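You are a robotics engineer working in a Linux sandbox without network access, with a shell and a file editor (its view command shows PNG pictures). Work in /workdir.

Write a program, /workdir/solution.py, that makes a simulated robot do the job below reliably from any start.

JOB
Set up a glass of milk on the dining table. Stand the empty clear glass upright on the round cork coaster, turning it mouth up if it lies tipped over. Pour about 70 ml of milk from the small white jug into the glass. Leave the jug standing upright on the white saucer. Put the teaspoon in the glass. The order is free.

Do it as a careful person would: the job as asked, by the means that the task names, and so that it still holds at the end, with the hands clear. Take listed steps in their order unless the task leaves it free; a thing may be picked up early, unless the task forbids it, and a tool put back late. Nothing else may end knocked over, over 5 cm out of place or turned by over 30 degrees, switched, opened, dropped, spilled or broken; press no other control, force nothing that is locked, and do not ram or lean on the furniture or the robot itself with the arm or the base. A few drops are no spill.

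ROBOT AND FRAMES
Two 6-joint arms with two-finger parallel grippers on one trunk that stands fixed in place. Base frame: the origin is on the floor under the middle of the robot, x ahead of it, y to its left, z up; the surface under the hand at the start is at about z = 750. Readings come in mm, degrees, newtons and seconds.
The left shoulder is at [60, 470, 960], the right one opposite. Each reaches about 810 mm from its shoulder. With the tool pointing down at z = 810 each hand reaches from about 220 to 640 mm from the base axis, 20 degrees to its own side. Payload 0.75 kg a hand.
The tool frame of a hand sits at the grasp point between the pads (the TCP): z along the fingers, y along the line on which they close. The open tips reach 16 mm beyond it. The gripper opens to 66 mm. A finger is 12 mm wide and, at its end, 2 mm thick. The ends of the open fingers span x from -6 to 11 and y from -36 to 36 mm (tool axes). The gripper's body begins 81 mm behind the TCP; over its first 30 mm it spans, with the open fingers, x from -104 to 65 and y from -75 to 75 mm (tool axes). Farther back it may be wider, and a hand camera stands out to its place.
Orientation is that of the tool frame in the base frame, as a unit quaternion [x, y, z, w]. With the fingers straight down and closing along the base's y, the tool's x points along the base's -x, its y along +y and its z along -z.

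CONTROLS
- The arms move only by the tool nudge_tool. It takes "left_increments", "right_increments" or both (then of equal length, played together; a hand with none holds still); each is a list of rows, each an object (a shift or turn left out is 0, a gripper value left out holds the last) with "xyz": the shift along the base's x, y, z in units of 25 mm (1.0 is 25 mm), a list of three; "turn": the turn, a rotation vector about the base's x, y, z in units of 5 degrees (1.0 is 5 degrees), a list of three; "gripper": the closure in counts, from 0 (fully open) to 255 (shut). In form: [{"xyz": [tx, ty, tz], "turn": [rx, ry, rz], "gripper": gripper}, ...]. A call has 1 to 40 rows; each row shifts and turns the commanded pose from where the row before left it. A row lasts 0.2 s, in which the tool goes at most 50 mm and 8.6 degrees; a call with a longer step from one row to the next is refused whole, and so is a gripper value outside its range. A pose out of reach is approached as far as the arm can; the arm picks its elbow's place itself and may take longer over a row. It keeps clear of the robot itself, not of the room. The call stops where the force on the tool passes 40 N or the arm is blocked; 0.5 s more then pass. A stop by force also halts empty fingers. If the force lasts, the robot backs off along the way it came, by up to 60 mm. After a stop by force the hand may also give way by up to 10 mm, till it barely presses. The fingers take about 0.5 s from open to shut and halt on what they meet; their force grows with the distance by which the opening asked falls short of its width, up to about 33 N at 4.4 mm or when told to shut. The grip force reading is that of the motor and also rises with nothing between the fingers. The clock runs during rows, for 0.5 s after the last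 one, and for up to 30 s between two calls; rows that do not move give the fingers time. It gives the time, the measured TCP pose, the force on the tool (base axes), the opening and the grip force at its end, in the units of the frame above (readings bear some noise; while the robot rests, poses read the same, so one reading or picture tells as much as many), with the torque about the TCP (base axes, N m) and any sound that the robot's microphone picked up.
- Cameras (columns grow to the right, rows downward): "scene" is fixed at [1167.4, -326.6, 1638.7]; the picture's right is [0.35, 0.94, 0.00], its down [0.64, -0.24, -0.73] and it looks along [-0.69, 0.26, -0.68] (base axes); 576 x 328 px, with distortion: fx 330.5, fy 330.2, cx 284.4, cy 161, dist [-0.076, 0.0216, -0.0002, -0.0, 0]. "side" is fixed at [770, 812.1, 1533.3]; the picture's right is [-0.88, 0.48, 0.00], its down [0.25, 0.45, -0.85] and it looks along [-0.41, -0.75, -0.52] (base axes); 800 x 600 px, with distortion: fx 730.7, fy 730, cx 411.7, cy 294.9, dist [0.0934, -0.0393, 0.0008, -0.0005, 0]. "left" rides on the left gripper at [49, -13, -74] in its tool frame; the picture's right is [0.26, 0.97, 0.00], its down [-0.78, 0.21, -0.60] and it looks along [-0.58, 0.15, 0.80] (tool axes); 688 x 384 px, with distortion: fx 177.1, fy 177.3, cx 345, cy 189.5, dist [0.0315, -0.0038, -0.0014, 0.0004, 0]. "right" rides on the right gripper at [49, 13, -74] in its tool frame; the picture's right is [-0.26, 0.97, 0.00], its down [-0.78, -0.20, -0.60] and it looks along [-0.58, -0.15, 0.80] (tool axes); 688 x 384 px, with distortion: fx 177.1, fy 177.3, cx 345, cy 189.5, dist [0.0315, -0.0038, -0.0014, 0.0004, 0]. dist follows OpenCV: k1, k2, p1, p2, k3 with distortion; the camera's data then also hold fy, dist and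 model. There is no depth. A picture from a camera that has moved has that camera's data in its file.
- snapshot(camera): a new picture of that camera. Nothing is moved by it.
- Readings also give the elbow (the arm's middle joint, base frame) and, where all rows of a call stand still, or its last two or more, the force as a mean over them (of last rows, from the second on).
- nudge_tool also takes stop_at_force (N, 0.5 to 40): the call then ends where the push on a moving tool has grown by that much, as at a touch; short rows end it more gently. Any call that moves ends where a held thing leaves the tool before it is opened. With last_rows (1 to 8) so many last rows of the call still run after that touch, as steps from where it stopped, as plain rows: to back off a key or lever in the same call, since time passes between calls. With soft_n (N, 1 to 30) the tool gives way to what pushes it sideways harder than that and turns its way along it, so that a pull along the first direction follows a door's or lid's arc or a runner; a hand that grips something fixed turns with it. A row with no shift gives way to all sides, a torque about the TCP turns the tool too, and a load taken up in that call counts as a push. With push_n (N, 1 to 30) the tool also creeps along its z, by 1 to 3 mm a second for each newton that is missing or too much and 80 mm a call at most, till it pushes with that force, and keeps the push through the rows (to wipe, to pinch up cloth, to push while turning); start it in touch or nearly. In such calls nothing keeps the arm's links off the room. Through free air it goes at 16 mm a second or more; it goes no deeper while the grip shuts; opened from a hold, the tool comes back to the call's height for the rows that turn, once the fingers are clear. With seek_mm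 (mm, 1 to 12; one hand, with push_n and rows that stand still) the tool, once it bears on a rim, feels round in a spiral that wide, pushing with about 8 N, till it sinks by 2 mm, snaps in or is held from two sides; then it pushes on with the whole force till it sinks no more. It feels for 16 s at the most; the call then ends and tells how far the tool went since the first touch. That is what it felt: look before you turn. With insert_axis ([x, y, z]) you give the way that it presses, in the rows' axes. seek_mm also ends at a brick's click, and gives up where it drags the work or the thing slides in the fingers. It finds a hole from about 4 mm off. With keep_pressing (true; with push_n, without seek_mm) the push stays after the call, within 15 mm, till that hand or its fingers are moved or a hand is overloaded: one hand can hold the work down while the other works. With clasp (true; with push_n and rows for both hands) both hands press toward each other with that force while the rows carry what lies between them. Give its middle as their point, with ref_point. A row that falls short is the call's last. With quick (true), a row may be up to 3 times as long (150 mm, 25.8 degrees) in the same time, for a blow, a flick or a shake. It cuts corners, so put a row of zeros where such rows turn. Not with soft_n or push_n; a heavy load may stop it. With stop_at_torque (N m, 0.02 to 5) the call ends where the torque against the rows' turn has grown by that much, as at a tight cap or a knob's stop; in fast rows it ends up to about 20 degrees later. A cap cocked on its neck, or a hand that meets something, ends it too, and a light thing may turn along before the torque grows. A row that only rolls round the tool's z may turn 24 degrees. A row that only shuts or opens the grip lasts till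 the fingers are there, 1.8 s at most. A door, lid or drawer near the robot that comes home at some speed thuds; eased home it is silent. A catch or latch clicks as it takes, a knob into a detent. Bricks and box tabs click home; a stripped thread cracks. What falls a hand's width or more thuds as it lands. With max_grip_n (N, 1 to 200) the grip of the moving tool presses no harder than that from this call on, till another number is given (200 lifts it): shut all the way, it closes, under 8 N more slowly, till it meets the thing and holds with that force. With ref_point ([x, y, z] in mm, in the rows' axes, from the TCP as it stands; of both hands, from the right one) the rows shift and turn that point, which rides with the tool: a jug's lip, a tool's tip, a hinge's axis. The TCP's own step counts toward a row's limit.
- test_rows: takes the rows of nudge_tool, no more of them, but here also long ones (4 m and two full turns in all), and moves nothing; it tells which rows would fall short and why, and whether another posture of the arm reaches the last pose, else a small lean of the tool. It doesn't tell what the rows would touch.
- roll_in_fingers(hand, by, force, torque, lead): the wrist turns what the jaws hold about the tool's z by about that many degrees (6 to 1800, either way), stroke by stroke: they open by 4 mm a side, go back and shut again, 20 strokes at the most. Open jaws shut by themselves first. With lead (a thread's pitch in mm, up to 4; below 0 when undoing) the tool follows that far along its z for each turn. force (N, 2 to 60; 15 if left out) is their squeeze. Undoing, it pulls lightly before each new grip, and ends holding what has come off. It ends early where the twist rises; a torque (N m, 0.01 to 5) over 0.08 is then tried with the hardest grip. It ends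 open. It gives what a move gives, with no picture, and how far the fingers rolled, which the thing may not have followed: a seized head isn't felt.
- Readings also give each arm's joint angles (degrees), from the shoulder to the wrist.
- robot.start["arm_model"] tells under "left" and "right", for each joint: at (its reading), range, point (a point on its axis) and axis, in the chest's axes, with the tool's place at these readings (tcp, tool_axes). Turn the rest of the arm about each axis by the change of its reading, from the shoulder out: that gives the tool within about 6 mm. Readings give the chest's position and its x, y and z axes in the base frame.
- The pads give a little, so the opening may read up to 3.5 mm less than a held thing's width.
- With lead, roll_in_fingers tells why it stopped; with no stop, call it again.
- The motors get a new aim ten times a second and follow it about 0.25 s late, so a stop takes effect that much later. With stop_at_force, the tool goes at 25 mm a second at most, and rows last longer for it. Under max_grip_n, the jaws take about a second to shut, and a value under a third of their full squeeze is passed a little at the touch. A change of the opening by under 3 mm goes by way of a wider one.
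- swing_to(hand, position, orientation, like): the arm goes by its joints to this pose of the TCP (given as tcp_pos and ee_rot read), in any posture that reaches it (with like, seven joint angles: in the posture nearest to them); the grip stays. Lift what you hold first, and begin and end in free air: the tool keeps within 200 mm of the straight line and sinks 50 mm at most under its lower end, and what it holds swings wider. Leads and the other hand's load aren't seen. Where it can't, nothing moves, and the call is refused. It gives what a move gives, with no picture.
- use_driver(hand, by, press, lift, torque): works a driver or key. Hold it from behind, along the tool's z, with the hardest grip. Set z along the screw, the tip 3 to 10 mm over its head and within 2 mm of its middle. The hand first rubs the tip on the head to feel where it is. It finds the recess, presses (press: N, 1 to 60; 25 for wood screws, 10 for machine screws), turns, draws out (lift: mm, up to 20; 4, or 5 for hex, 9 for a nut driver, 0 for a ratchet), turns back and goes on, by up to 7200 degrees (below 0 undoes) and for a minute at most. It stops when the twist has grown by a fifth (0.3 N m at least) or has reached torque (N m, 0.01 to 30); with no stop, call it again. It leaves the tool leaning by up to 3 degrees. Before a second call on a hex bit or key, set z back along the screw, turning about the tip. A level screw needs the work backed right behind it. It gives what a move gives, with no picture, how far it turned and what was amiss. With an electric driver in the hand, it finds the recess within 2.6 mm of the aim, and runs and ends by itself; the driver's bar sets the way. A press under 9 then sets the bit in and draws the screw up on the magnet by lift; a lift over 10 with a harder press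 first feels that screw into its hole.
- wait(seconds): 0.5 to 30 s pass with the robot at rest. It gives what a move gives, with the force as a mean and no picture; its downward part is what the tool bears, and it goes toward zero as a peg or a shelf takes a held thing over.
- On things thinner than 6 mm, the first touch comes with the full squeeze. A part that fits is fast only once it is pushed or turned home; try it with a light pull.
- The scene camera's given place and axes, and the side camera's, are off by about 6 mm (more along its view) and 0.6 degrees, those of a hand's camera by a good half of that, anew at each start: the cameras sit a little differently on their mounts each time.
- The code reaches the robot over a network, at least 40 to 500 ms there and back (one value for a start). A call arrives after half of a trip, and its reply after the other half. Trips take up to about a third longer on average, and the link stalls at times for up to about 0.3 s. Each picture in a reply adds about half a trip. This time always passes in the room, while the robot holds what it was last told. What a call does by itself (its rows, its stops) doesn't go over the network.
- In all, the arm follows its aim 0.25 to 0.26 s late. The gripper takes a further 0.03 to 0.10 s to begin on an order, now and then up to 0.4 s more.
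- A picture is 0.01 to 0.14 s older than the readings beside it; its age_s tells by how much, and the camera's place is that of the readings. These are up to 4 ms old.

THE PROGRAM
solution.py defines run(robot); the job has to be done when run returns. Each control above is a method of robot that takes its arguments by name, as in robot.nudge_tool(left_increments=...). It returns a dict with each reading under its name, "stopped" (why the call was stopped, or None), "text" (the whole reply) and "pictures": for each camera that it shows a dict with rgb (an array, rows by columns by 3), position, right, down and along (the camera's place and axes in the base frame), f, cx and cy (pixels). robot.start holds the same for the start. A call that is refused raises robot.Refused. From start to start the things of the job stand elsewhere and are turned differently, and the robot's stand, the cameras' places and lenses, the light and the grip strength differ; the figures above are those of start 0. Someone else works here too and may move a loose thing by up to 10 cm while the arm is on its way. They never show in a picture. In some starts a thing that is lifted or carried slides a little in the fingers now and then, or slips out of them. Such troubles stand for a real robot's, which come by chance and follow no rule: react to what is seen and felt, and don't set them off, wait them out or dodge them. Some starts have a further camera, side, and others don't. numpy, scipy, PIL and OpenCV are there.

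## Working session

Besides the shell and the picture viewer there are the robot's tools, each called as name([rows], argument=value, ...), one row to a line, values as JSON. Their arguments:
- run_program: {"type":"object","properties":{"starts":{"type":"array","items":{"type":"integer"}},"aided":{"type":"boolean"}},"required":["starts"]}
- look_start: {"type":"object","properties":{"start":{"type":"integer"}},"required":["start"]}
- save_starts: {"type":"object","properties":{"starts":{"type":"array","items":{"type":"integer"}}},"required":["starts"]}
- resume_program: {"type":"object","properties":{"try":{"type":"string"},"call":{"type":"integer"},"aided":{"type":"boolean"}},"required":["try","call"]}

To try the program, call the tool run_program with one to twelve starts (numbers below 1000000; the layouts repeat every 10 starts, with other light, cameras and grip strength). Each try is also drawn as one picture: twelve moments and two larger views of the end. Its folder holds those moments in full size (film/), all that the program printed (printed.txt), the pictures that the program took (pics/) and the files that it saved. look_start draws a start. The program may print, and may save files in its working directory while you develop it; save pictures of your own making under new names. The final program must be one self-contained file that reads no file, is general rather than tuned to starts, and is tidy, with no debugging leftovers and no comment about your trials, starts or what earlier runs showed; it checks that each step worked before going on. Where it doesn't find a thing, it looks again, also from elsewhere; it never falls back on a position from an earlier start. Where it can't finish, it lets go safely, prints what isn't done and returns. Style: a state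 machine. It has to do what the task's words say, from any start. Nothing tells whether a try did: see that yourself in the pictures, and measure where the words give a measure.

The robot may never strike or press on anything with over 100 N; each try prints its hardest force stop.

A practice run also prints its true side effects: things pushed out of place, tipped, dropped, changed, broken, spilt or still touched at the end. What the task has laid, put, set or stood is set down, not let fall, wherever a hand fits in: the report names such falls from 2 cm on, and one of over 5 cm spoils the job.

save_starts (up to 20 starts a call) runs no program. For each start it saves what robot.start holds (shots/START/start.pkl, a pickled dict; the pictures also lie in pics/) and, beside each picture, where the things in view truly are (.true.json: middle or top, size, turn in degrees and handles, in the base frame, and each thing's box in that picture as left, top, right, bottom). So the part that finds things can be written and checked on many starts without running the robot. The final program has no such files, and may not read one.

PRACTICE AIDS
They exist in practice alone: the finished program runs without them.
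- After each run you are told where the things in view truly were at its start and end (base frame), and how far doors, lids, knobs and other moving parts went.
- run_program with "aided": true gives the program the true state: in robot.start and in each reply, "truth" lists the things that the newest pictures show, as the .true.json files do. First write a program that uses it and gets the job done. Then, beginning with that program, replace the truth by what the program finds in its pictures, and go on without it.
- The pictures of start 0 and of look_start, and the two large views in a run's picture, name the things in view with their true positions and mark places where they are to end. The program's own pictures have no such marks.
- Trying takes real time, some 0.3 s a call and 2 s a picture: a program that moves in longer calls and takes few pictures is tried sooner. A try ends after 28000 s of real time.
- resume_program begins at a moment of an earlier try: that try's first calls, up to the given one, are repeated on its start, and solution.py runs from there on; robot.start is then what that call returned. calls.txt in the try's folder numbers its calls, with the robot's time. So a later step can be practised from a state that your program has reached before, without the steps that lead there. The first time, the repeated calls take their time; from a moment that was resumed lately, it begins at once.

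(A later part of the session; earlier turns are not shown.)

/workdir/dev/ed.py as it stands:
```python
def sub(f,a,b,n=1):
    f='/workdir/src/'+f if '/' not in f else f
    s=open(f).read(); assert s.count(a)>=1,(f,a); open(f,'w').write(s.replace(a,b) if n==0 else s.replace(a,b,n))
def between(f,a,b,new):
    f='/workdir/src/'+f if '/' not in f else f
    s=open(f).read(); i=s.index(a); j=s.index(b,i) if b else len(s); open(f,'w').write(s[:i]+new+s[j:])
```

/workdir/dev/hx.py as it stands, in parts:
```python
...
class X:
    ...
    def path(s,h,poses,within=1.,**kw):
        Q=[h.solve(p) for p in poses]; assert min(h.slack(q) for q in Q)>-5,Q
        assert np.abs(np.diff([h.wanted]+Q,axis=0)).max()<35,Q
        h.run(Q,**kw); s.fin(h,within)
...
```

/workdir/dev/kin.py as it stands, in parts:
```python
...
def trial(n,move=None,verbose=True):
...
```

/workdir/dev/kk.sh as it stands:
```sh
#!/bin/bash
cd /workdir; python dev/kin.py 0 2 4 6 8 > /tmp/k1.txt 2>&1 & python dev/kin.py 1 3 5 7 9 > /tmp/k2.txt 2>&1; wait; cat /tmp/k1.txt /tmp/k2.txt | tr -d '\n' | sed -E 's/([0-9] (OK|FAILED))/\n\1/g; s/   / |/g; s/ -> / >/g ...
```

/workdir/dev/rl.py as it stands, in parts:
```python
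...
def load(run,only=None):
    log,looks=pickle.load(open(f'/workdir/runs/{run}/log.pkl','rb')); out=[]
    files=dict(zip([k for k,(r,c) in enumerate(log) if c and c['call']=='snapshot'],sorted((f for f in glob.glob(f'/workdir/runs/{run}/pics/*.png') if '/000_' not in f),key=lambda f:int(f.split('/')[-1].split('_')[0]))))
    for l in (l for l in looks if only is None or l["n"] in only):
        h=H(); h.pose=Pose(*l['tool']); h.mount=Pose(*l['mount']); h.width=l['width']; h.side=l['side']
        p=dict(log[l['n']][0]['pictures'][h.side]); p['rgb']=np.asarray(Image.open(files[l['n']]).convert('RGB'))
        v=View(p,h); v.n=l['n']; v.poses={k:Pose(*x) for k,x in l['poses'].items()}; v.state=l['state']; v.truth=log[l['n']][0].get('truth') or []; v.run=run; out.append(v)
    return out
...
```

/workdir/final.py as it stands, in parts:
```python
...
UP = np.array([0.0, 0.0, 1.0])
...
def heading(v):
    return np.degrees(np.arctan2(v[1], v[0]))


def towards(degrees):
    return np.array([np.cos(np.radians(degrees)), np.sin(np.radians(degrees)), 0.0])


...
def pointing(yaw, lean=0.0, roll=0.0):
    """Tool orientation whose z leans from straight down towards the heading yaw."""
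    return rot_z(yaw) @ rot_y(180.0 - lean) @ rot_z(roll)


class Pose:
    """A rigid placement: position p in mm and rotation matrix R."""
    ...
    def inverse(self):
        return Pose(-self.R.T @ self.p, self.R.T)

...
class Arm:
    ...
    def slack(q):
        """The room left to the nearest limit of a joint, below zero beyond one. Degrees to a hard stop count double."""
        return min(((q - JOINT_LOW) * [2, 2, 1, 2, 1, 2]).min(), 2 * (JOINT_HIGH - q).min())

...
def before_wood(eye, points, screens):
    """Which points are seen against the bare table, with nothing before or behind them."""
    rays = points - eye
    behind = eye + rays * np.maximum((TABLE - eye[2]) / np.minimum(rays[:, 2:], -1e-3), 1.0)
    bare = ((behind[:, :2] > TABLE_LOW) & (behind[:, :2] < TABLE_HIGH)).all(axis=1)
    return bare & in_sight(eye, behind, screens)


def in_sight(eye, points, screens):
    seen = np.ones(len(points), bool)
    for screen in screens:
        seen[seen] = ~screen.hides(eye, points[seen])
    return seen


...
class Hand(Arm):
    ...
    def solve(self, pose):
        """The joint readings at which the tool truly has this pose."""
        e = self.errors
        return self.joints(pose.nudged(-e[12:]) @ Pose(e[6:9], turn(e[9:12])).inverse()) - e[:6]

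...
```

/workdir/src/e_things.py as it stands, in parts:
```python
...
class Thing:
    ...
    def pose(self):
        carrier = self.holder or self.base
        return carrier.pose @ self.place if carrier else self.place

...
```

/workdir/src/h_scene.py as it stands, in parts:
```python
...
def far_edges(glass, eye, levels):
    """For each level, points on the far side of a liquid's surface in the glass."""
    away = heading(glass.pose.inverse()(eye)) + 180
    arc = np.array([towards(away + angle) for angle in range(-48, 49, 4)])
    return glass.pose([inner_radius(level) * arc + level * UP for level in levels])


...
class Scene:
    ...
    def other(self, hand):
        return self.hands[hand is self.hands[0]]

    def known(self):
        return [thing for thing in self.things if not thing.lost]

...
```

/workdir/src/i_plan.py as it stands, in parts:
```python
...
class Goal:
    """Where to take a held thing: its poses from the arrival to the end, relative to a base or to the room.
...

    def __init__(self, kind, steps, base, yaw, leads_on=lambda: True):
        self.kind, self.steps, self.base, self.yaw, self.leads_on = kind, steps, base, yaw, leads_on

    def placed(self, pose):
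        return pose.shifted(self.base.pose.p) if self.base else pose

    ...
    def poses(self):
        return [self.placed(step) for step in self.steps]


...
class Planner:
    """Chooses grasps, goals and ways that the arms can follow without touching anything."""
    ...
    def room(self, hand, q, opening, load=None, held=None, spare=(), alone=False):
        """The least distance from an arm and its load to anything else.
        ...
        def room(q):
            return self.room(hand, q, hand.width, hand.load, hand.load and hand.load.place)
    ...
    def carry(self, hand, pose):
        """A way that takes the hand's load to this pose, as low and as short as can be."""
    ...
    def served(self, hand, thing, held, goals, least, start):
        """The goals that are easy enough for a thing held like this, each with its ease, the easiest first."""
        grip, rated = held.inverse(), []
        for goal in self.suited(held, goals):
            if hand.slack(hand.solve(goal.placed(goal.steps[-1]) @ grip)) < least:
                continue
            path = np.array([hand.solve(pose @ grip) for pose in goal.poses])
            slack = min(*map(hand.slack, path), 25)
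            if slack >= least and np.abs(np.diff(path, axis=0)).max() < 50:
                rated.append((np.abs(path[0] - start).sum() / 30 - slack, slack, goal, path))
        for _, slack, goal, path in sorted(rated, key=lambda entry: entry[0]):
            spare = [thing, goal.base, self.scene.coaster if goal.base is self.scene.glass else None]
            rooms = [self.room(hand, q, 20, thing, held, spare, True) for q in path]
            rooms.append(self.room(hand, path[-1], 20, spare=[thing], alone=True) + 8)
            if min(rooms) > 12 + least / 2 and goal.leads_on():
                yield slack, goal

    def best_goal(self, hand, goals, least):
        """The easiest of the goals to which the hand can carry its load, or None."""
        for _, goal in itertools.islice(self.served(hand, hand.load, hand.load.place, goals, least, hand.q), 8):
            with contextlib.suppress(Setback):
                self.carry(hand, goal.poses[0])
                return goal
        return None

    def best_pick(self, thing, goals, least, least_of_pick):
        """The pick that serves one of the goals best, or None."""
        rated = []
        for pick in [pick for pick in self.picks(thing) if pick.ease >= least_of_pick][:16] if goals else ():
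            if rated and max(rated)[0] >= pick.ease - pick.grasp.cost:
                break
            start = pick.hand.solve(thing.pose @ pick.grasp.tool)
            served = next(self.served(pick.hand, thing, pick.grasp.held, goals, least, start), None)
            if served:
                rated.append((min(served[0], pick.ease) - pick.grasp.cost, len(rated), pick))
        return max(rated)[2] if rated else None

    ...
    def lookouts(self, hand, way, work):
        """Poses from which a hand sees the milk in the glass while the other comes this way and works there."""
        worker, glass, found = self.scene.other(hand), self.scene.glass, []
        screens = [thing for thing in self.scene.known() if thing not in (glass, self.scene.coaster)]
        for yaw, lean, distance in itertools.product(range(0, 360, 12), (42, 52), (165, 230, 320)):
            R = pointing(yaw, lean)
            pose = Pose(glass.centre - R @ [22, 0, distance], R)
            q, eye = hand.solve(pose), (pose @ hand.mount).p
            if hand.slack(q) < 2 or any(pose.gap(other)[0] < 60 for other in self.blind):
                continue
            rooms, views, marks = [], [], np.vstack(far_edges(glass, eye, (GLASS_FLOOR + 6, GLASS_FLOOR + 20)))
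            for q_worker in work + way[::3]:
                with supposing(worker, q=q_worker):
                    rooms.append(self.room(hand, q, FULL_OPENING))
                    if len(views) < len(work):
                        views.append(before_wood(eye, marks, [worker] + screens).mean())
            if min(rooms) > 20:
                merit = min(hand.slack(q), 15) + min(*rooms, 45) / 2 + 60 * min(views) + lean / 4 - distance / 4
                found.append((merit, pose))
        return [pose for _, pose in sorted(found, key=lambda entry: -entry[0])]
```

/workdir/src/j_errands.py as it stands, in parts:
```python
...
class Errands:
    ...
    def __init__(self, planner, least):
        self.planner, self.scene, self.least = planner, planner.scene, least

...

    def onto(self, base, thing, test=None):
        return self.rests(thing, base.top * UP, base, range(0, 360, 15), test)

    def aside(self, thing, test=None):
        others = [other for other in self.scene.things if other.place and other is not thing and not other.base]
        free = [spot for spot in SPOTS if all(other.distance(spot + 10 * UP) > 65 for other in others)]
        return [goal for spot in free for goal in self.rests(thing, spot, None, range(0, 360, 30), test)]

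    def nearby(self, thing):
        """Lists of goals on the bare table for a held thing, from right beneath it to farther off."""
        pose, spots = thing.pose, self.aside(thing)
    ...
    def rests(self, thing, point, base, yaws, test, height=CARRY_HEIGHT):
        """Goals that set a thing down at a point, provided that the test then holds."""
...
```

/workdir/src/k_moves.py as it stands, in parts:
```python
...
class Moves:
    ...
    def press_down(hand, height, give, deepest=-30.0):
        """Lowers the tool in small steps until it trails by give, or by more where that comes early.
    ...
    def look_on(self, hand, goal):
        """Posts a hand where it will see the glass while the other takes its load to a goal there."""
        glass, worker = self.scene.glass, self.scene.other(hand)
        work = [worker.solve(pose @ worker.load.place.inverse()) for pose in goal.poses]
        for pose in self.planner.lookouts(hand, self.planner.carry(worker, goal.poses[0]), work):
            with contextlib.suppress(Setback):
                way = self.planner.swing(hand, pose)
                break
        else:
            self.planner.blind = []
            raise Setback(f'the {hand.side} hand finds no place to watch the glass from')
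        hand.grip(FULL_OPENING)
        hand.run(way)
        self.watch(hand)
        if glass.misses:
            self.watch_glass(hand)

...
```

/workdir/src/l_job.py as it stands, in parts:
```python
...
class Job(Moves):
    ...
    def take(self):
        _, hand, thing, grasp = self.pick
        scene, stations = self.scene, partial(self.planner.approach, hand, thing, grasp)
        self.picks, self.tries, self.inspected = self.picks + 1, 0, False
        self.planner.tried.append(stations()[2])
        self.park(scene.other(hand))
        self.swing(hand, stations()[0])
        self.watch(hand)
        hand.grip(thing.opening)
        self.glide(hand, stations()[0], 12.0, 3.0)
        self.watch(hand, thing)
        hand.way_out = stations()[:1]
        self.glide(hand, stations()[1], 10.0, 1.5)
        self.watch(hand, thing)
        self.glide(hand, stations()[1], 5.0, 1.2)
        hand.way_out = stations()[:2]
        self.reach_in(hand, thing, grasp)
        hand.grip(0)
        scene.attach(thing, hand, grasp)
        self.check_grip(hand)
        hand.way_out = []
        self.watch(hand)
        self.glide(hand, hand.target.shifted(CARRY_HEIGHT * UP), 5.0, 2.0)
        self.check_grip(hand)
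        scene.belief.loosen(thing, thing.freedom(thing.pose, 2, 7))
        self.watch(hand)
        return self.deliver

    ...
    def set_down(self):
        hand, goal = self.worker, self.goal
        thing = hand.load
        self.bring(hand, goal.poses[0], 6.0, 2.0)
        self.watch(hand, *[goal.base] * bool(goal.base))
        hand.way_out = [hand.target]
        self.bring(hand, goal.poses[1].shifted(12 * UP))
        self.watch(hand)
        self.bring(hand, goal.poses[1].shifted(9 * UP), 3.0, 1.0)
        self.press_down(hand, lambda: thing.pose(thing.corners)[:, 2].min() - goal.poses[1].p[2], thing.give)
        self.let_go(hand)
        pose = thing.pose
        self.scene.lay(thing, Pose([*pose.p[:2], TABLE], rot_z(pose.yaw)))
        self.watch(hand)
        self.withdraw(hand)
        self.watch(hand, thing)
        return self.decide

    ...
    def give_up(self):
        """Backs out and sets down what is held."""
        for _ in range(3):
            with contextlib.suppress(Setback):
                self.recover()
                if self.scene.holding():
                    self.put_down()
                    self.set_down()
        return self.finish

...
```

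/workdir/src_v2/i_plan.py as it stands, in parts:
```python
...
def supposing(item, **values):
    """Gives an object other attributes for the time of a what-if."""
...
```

```bash
cd /workdir && tail -8 /tmp/k2.txt | cut -c1-200; cat > /tmp/f.py <<'E'
exec(open('/workdir/dev/ed.py').read())
between('i_plan.py',"    def __init__(self, kind, steps","    def placed(",'''    def __init__(self, kind, steps, base, yaw, leads_on=lambda: True, cost=0.0):
        self.kind, self.steps, self.base, self.yaw, self.leads_on, self.cost = kind, steps, base, yaw, leads_on, cost
        self.lookouts = []

''')
sub('i_plan.py',"rated.append((np.abs(path[0] - start).sum() / 30 - slack, slack, goal, path))","rated.append((np.abs(path[0] - start).sum() / 30 - slack + goal.cost, slack, goal, path))")
between('i_plan.py',"    def best_goal(self","    def best_pick(",'''    def best_goal(self, hand, goals, least):
        """The easiest of the goals to which the hand can carry its load, in view of the other hand if need be."""
        held = hand.load.place
        for _, goal in itertools.islice(self.served(hand, hand.load, held, goals, least, hand.q), 8):
            with contextlib.suppress(Setback):
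                way, work = self.carry(hand, goal.poses[0]), [hand.solve(pose @ held.inverse()) for pose in goal.poses]
                if goal.kind != 'rest':
                    goal.lookouts = self.lookouts(self.scene.other(hand), way, work)
                if goal.kind == 'rest' or goal.lookouts:
                    return goal
        return None

''')
sub('i_plan.py',"            if min(rooms) > 20:","            if min(rooms) > 20 and min(views) > 0.7:")
between('k_moves.py',"        glass, worker = self.scene.glass, self.scene.other(hand)","            with contextlib.suppress(Setback):\n                way","        for pose in goal.lookouts:\n")
sub('k_moves.py',"        if glass.misses:","        if self.scene.glass.misses:")
sub('k_moves.py',"            self.planner.blind = []\n","")
sub('l_job.py',"        self.planner.tried.append(stations()[2])\n","        self.planner.tried.append(stations()[2])\n        self.planner.blind = []\n")
between('j_errands.py',"    def onto(self","    def aside(",'''    def onto(self, base, thing, test=None):
        """Where the arm is too short, a vessel comes down on the near edge of its foot and settles from there."""
        upright = self.rests(thing, base.top * UP, base, range(0, 360, 15), test)
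        shoulder = min((hand.shoulder for hand in self.scene.hands), key=partial(apart, base.pose.p))
        near = towards(heading(shoulder - base.pose.p))
        lean = partial(Pose.turned, vector=LANDING_TILT * np.cross(UP, near))
        return upright + [Goal('rest', [lean(step, about=step.p + 30 * near) for step in goal.steps], base, goal.yaw,
                               goal.leads_on, 6.0) for goal in upright]

''')
sub('j_errands.py',"SPOTS = ","LANDING_TILT = 8.0\nSPOTS = ")
sub('l_job.py',"""        self.press_down(hand, lambda: thing.pose(thing.corners)[:, 2].min() - goal.poses[1].p[2], thing.give)""",
"""        floor = goal.poses[1](thing.corners)[:, 2].min()
        self.press_down(hand, lambda: thing.pose(thing.corners)[:, 2].min() - floor, thing.give)""")
E
python /tmp/f.py && ./mk.sh && dev/kk.sh | cut -c1-330
```

```text
    for n in map(int,sys.argv[1:] or range(10)): trial(n)
                                                 ~~~~~^^^
  File "/workdir/dev/kin.py", line 41, in trial
    state=state()
  File "/workdir/src/l_job.py", line 162, in put_down
    found = (self.planner.best_goal(hand, goals, -4) for goals in nearby[hand.load.pose.tilt > 30:])
                                                                  ~~~~~~^^^^^^^^^^^^^^^^^^^^^^^^^^^
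TypeError: slice indices must be integers or None or have an __index__ method
No way to go on was found.
0 FAILED 476s | r glass e25 b180q99 >rest [290 -50] y90q92 | r jug e25 b-42q93 >pour glass y330q80 >rest saucer y285q63 | l glass e25 b0q69 >rest coaster y120q98 | r spoon e25 x3 c3q67 >rest [390 |0] y240q77 | l spoon e23 x-48 c0q59 >rest [340 |0] y240q69 | l spoon e25 x-48 c0q70 >rest [340 |0] y240q69 | l spoon e25 x-48 c0q70 >
2 OK 54s | r jug e25 b42q97 >rest [ 440 -250] y120q97 | r glass e25 b180q98 >rest [ 290 -100] y90q98 | r jug e25 b42q99 >rest [ 390 -250] y120q99 | r jug e25 b42q99 >rest [ 390 -300] y90q99 | r jug e25 b42q99 >rest [ 390 -300] y90q99 | r jug e25 b42q99 >pour glass y75q63 >rest saucer y15q48 | r glass e25 b0q50 >rest coaster y285
4 OK 4s | r jug e25 b42q99 >rest [ 290 -200] y90q99 | r glass e19 b180q98 >rest coaster y90q81 | r jug e25 b-42q82 >pour glass y330q68 >rest saucer y300q77 | l spoon e25 x-48 c0q71 >dip glass y60q79
6 OK 4s | r glass e25 b180q98 >rest coaster y90q64 | r jug e25 b-42q69 >pour glass y330q53 >rest saucer y300q64 | l spoon e19 x-11 c16q61 >rest [490 100] y30q79 | l spoon e22 x-48 c0q58 >dip glass y45q66
8 OK 3s | r glass e25 b180q98 >rest [290 -50] y90q86 | r jug e25 b42q89 >pour glass y330q71 >rest saucer y135q56 | l glass e25 b0q69 >rest coaster y120q99 | l spoon e25 x-48 c0q71 >dip glass y30q92
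1 OK 4s | r glass e16 b180q98 >rest [290 -50] y90q92 | r jug e25 b42q92 >pour glass y330q75 >rest saucer y300q69 | l glass e25 b0q69 >rest coaster y105q91 | l spoon e25 x-48 c0q87 >dip glass y45q83
3 OK 7s | r glass e25 b180q98 >rest coaster y105q83 | r jug e25 b-42q71 >pour glass y330q73 >rest saucer y225q58 | l spoon e17 x2 c12q61 >rest [440  50] y90q74 | l spoon e25 x-13 c3q68 >rest [440  50] y90q71 | r spoon e22 x-34 c6q67 >dip glass y165q73
5 OK 5s | r glass e25 b180q99 >rest coaster y90q75 | r jug e25 b-42q77 >pour glass y330q50 >rest saucer y240q53 | l spoon e13 x2 c12q61 >rest [490 150] y240q71 | l spoon e25 x-48 c0q68 >dip glass y180q68
7 OK 21s | r glass e25 b180q98 >rest [290 -50] y90q89 | r jug e25 b42q90 >pour glass y330q72 >rest saucer y165q46 | l glass e25 b0q70 >rest coaster y105q99 | l spoon e17 x3 c19q64 >rest [390  50] y90q75 | r spoon e25 x-35 c3q64 >dip glass y210q64
9 OK 4s | r glass e25 b180q98 >rest [ 390 -150] y90q91 | r jug e25 b42q93 >pour glass y330q75 >rest saucer y300q92 | r glass e25 b0q75 >rest coaster y300q58 | l spoon e22 x-48 c0q58 >dip glass y180q70
```

```bash
cd /workdir && pkill -f kinr.py; cat > /tmp/f.py <<'E'
exec(open('/workdir/dev/ed.py').read())
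sub('l_job.py',"nearby[hand.load.pose.tilt > 30:]","nearby[int(hand.load.pose.tilt > 30):]")
E
python /tmp/f.py; cat > /tmp/k.py <<'E'
__name__='x'; exec(open('/workdir/dev/kin.py').read())
src=open('/workdir/src/i_plan.py').read()
lo=Planner.lookouts; N=[0]
def lookouts(self,hand,way,work):
    r=lo(self,hand,way,work)
    if not r:
        worker,glass=self.scene.other(hand),self.scene.glass; screens=[t for t in self.scene.known() if t not in (glass,self.scene.coaster)]; out=[]
        for yaw,lean,distance in itertools.product(range(0,360,12),(32,42,52,62),(165,230,320)):
            R=pointing(yaw,lean); pose=Pose(glass.centre-R@[22,0,distance],R); q,eye=hand.solve(pose),(pose@hand.mount).p
            if hand.slack(q)<2: continue
            marks=np.vstack(far_edges(glass,eye,(18,32))); a=[];b=[];c=[];d=[]
            for qw in work:
                with supposing(worker,q=qw): a.append(self.room(hand,q,66)); c.append(before_wood(eye,marks,[worker]+screens).mean()); d.append(in_sight(eye,marks,[worker]+screens).mean())
            for qw in way[::3]:
                with supposing(worker,q=qw): b.append(self.room(hand,q,66))
            out.append((yaw,lean,distance,round(min(a)),round(min(b)),round(min(c),1),round(min(d),1)))
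        print(worker.load.name,'work q',work[-1].round(),len(out),sorted(out,key=lambda o:-(min(o[3],o[4],25)+30*o[5]))[:4]); N[0]+=1
        if N[0]>4: sys.exit()
    return r
Planner.lookouts=lookouts
trial(int(sys.argv[1]))
E
timeout 250 python /tmp/k.py 0 | sed 's/np.float64//g'; timeout 250 python /tmp/k.py 2 | sed 's/np.float64//g' | cut -c1-260
```

```text
teaspoon work q [-58.  46.  78.  54.  97.  47.] 77 [(96, 52, 320, 66, 26, (0.5), (0.5)), (108, 52, 320, 96, 40, (0.5), (0.5)), (108, 62, 320, 101, 49, (0.5), (0.5)), (96, 62, 320, 86, 17, (0.5), (0.5))]
teaspoon work q [-60.  40.  90.  62.  85.  48.] 77 [(108, 52, 320, 109, 40, (0.6), (0.6)), (108, 62, 320, 101, 49, (0.6), (0.6)), (96, 52, 320, 103, 29, (0.5), (0.5)), (84, 52, 320, 73, 22, (0.5), (0.5))]
teaspoon work q [-62.  43.  88.  65.  91.  46.] 77 [(108, 52, 320, 103, 40, (0.6), (0.6)), (108, 62, 320, 101, 49, (0.6), (0.6)), (96, 52, 320, 97, 30, (0.3), (0.3)), (96, 62, 320, 122, 18, (0.5), (0.5))]
teaspoon work q [-61.  34. 102.  72.  73.  47.] 77 [(108, 52, 320, 120, 40, (0.7), (0.7)), (108, 62, 320, 101, 49, (0.7), (0.7)), (96, 52, 320, 111, 31, (0.6), (0.6)), (72, 52, 320, 80, 23, (0.5), (0.5))]
teaspoon work q [-64.  37. 101.  75.  79.  43.] 77 [(96, 52, 320, 106, 31, (0.6), (0.6)), (108, 52, 320, 119, 40, (0.6), (0.6)), (108, 62, 320, 101, 49, (0.6), (0.6)), (96, 62, 320, 138, 20, (0.6), (0.6))]
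2 OK 5s 
   r jug e25 b42 q3 97 -> rest [ 440 -250] y120 q3 94 
   r glass e25 b180 q3 95 -> rest [ 340 -100] y90 q3 93 
   r jug e25 b42 q3 93 -> pour glass y315 q3 78 -> rest saucer y195 q3 45 
   r glass e25 b0 q3 46 -> rest coaster y270 q3 57 
   l teaspoon e25 x-48 c0 q3 69 -> dip glass y30 q3 71
```

```bash
cd /workdir && ./mk.sh && wc -l src/*.py && cat mk.sh && cat src/a_base.py src/b_arm.py
```

```text
  142 src/a_base.py
  123 src/b_arm.py
   73 src/c_shapes.py
  167 src/d_view.py
  206 src/e_things.py
  194 src/f_belief.py
   86 src/g_search.py
  172 src/h_scene.py
  223 src/i_plan.py
   85 src/j_errands.py
  137 src/k_moves.py
  292 src/l_job.py
 1900 total
#!/bin/bash
cd /workdir; cat src/[a-z]_*.py > final.py; if [ "$1" = final ]; then cp final.py solution.py; else cat final.py dev/tail.py $1 > solution.py; fi; python -c "import ast;ast.parse(open('solution.py').read())"
import contextlib
import itertools
from collections import namedtuple
from functools import lru_cache, partial

import cv2
import numpy as np
from scipy import ndimage
from scipy.optimize import least_squares
from scipy.spatial import ConvexHull
from scipy.spatial.transform import Rotation

UP = np.array([0.0, 0.0, 1.0])
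TABLE = 750.0
TABLE_LOW, TABLE_HIGH = np.array([195.0, -590.0]), np.array([850.0, 590.0])


class Setback(Exception):
    """A step did not turn out as planned."""


@contextlib.contextmanager
def supposing(item, **values):
    """Gives an object other attributes for the time of a what-if."""
    before = {name: getattr(item, name) for name in values}
    vars(item).update(values)
    try:
        yield
    finally:
        vars(item).update(before)


# ---------------------------------------------------------------- geometry

def unit(v):
    v = np.asarray(v, float)
    return v / np.maximum(np.linalg.norm(v, axis=-1, keepdims=True), 1e-9)


def wrap(degrees):
    return (degrees + 180.0) % 360.0 - 180.0


def heading(v):
    return np.degrees(np.arctan2(v[1], v[0]))


def towards(degrees):
    return np.array([np.cos(np.radians(degrees)), np.sin(np.radians(degrees)), 0.0])


def apart(a, b):
    """Level distance between two points."""
    return float(np.hypot(a[0] - b[0], a[1] - b[1]))


def turn(vector):
    """Rotation matrix of a rotation vector in degrees."""
    return cv2.Rodrigues(np.radians(np.asarray(vector, float)))[0]


def turn_vector(matrix):
    return Rotation.from_matrix(matrix).as_rotvec(degrees=True)


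def rot_x(degrees):
    return turn([degrees, 0.0, 0.0])


def rot_y(degrees):
    return turn([0.0, degrees, 0.0])


def rot_z(degrees):
    return turn([0.0, 0.0, degrees])


def pointing(yaw, lean=0.0, roll=0.0):
    """Tool orientation whose z leans from straight down towards the heading yaw."""
    return rot_z(yaw) @ rot_y(180.0 - lean) @ rot_z(roll)


class Pose:
    """A rigid placement: position p in mm and rotation matrix R."""

    def __init__(self, p=(0.0, 0.0, 0.0), R=None):
        self.p = np.array(p, float)
        self.R = np.eye(3) if R is None else R

    def __matmul__(self, other):
        return Pose(self.p + self.R @ other.p, self.R @ other.R)

    def __call__(self, points):
        return np.asarray(points, float) @ self.R.T + self.p

    def inverse(self):
        return Pose(-self.R.T @ self.p, self.R.T)

    def shifted(self, shift):
        return Pose(self.p + shift, self.R)

    def turned(self, vector, about=None):
        about = self.p if about is None else about
        R = turn(vector)
        return Pose(about + R @ (self.p - about), R @ self.R)

    def nudged(self, twist):
        """The pose after a shift and a turn about its own origin, six numbers in all."""
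        return Pose(self.p + twist[:3], turn(twist[3:]) @ self.R)

    def twist_to(self, other):
        return np.r_[other.p - self.p, turn_vector(other.R @ self.R.T)]

    def gap(self, other):
        """Distance in mm and angle in degrees to another pose."""
        twist = self.twist_to(other)
        return np.linalg.norm(twist[:3]), np.linalg.norm(twist[3:])

    def line_to(self, other, step=20.0, angle=5.0):
        """Evenly spaced poses up to and including the other one."""
        length, sweep = self.gap(other)
        count = int(np.ceil(max(length / step, sweep / angle, 1.0)))
        twist = self.twist_to(other)
        return [self.nudged(twist * k / count) for k in range(1, count + 1)]

    @property
    def yaw(self):
        return heading(self.R[:, 0])

    @property
    def tilt(self):
        return np.degrees(np.arccos(np.clip(self.R[2, 2], -1.0, 1.0)))


def ring(radius, z, count=36):
    angle = np.linspace(0.0, 2 * np.pi, count, endpoint=False)
    return np.c_[radius * np.cos(angle), radius * np.sin(angle), np.full(count, float(z))]


def loft(sections):
    """The convex pieces between successive sections of a shape."""
    return [np.vstack(pair) for pair in zip(sections, sections[1:])]


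# ---------------------------------------------------------------- arms

UPPER_ARM = np.array([60.0, 0.0, 300.0])
FOREARM, HAND_LENGTH = 300.0, 200.0
JOINT_LOW = np.array([-168.0, -98.0, 36.0, -166.0, 14.0, -166.0])     # friction swamps the force of a straighter arm
JOINT_HIGH = np.array([168.0, 66.0, 168.0, 166.0, 121.0, 166.0])
FULL_OPENING = 66.0


class Arm:
    """One arm in terms of its readings: kinematics, and moves that allow for the play of its joints."""

    def __init__(self, robot, side):
        self.robot, self.side = robot, side
        self.sign = 1.0 if side == 'right' else -1.0
        self.shoulder = np.array([60.0, -470.0 * self.sign, 960.0])
        self.take(robot.start)
        self.aim, self.command, self.wanted = self.reading, self.q, self.q
        self.way, self.bias = np.zeros(6), np.zeros(6)

    def take(self, reply):
        """Keeps this arm's readings from a reply."""
        name = self.side + '_'
        self.reading = Pose(reply[name + 'tcp_pos'], Rotation.from_quat(reply[name + 'ee_rot']).as_matrix())
        self.width = reply[name + 'gripper_width']
        self.squeeze = reply[name + 'grasp_force']
        s = self.sign
        angles = np.delete(reply[name + 'joint angles'], 2) * [s, 1, 1, s, 1, s]
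        fine = self.joints(self.reading)
        self.q = fine if np.abs(fine - angles).max() < 2.0 else angles

    def chain(self, q):
        """Elbow, wrist, the six joint axes and the tool pose at these joint angles."""
        waist = rot_z(q[0])
        elbow = self.shoulder + waist @ rot_y(q[1]) @ UPPER_ARM
        forearm = waist @ rot_y(q[1] + q[2])
        wrist = elbow + FOREARM * forearm[:, 2]
        rolled = forearm @ rot_z(q[3])
        R = rolled @ rot_y(q[4]) @ rot_z(q[5])
        axes = np.array([UP, waist[:, 1], waist[:, 1], forearm[:, 2], rolled[:, 1], R[:, 2]])
        return elbow, wrist, axes, Pose(wrist + HAND_LENGTH * R[:, 2], R)

    def forward(self, q):
        return self.chain(q)[3]

    def joints(self, pose):
        """Joint angles for a tool pose, whether or not they are within reach."""
        w = pose.p - HAND_LENGTH * pose.R[:, 2] - self.shoulder
        upper, span = np.linalg.norm(UPPER_ARM), np.linalg.norm(w)
        kink = np.degrees(np.arctan2(UPPER_ARM[0], UPPER_ARM[2]))
        slope = np.degrees(np.arctan2(np.hypot(w[0], w[1]), w[2]))
        bend = (span ** 2 + np.array([1, -1]) * (upper ** 2 - FOREARM ** 2)) / (2 * span * np.array([upper, FOREARM]))
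        rise, drop = np.degrees(np.arccos(np.clip(bend, -1.0, 1.0)))
        M = (rot_z(heading(w)) @ rot_y(slope + drop)).T @ pose.R
        wrist = np.arctan2(M[1, 2], M[0, 2]), np.arccos(np.clip(M[2, 2], -1.0, 1.0)), np.arctan2(M[2, 1], -M[2, 0])
        return np.r_[heading(w), slope - rise - kink, rise + drop + kink, np.degrees(wrist)]

    @staticmethod
    def slack(q):
        """The room left to the nearest limit of a joint, below zero beyond one. Degrees to a hard stop count double."""
        return min(((q - JOINT_LOW) * [2, 2, 1, 2, 1, 2]).min(), 2 * (JOINT_HIGH - q).min())

    def play(self, q):
        """How far each joint's command has to swing before the joint reverses."""
        elbow, wrist, _, tool = self.chain(q)
        lever = apart(0.2 * elbow + 0.45 * wrist + 0.35 * tool.p, self.shoulder)
        return np.array([0.28, 0.55 + 0.0034 * lever, 0.72, 0.28, 0.4, 0.28])

    def run(self, path, grip=None, **options):
        """Sends the joints through a list of wanted readings, leading each one by its friction."""
        rows, before = [], self.q
        for q in path:
            step = q - self.wanted
            self.way = np.where(np.abs(step) > 0.03, np.sign(step), self.way)
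            self.wanted = q
            self.command = q + self.bias + self.way * self.play(q) / 2
            for pose in self.aim.line_to(self.forward(self.command), 45.0, 8.0):
                twist = self.aim.twist_to(pose)
                rows.append({'xyz': (twist[:3] / 25).tolist(), 'turn': (twist[3:] / 5).tolist()})
                self.aim = pose
        self.send(rows, grip, **options)
        self.learn(before)

    def learn(self, before):
        """Splits the lead of the command over the reading into friction and sag."""
        lead, half = self.command - self.q, self.play(self.q) / 2
        driven = np.abs(self.wanted - before) > 0.05
        bias = np.where(driven, lead - self.way * half, np.clip(self.bias, lead - half, lead + half))
        self.bias = np.clip(bias, -5.0, 5.0)

    def send(self, rows, grip=None, **options):
        if grip is not None:
            closure = int(round(np.clip(255 * (1 - grip / FULL_OPENING), 0, 255)))
            rows = [dict(row, gripper=closure) for row in rows]
        for first in range(0, len(rows), 40):
            try:
                reply = self.robot.nudge_tool(**{self.side + '_increments': rows[first:first + 40]}, **options)
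            except self.robot.Refused as refusal:
                raise Setback(f'the {self.side} arm refused a move: {refusal}')
            self.take(reply)
            if reply['stopped']:
                self.aim, self.command, self.wanted = self.reading, self.q, self.q
                self.way = np.zeros(6)
                raise Setback(f'the {self.side} arm was stopped: {reply["stopped"]}')

    def settle(self, within=1.0, tries=5):
        """Corrects the command until the reading is the wanted one; returns what is left, in mm."""
        goal = self.wanted
        for attempt in range(tries + 1):
            length, angle = self.reading.gap(self.forward(goal))
            miss = max(length, 1.2 * angle)
            if miss < within or attempt == tries:
                return miss
            if miss > 45.0:
                raise Setback(f'the {self.side} arm is held back')
            worth = np.abs(goal - self.q) > within * np.array([0.05, 0.06, 0.07, 0.2, 0.15, 0.3])
            self.wanted = np.where(worth, self.q, goal)
            self.run([goal])

    def grip(self, opening, **options):
        self.send([{'xyz': [0, 0, 0]}] * 3, opening, **options)
```

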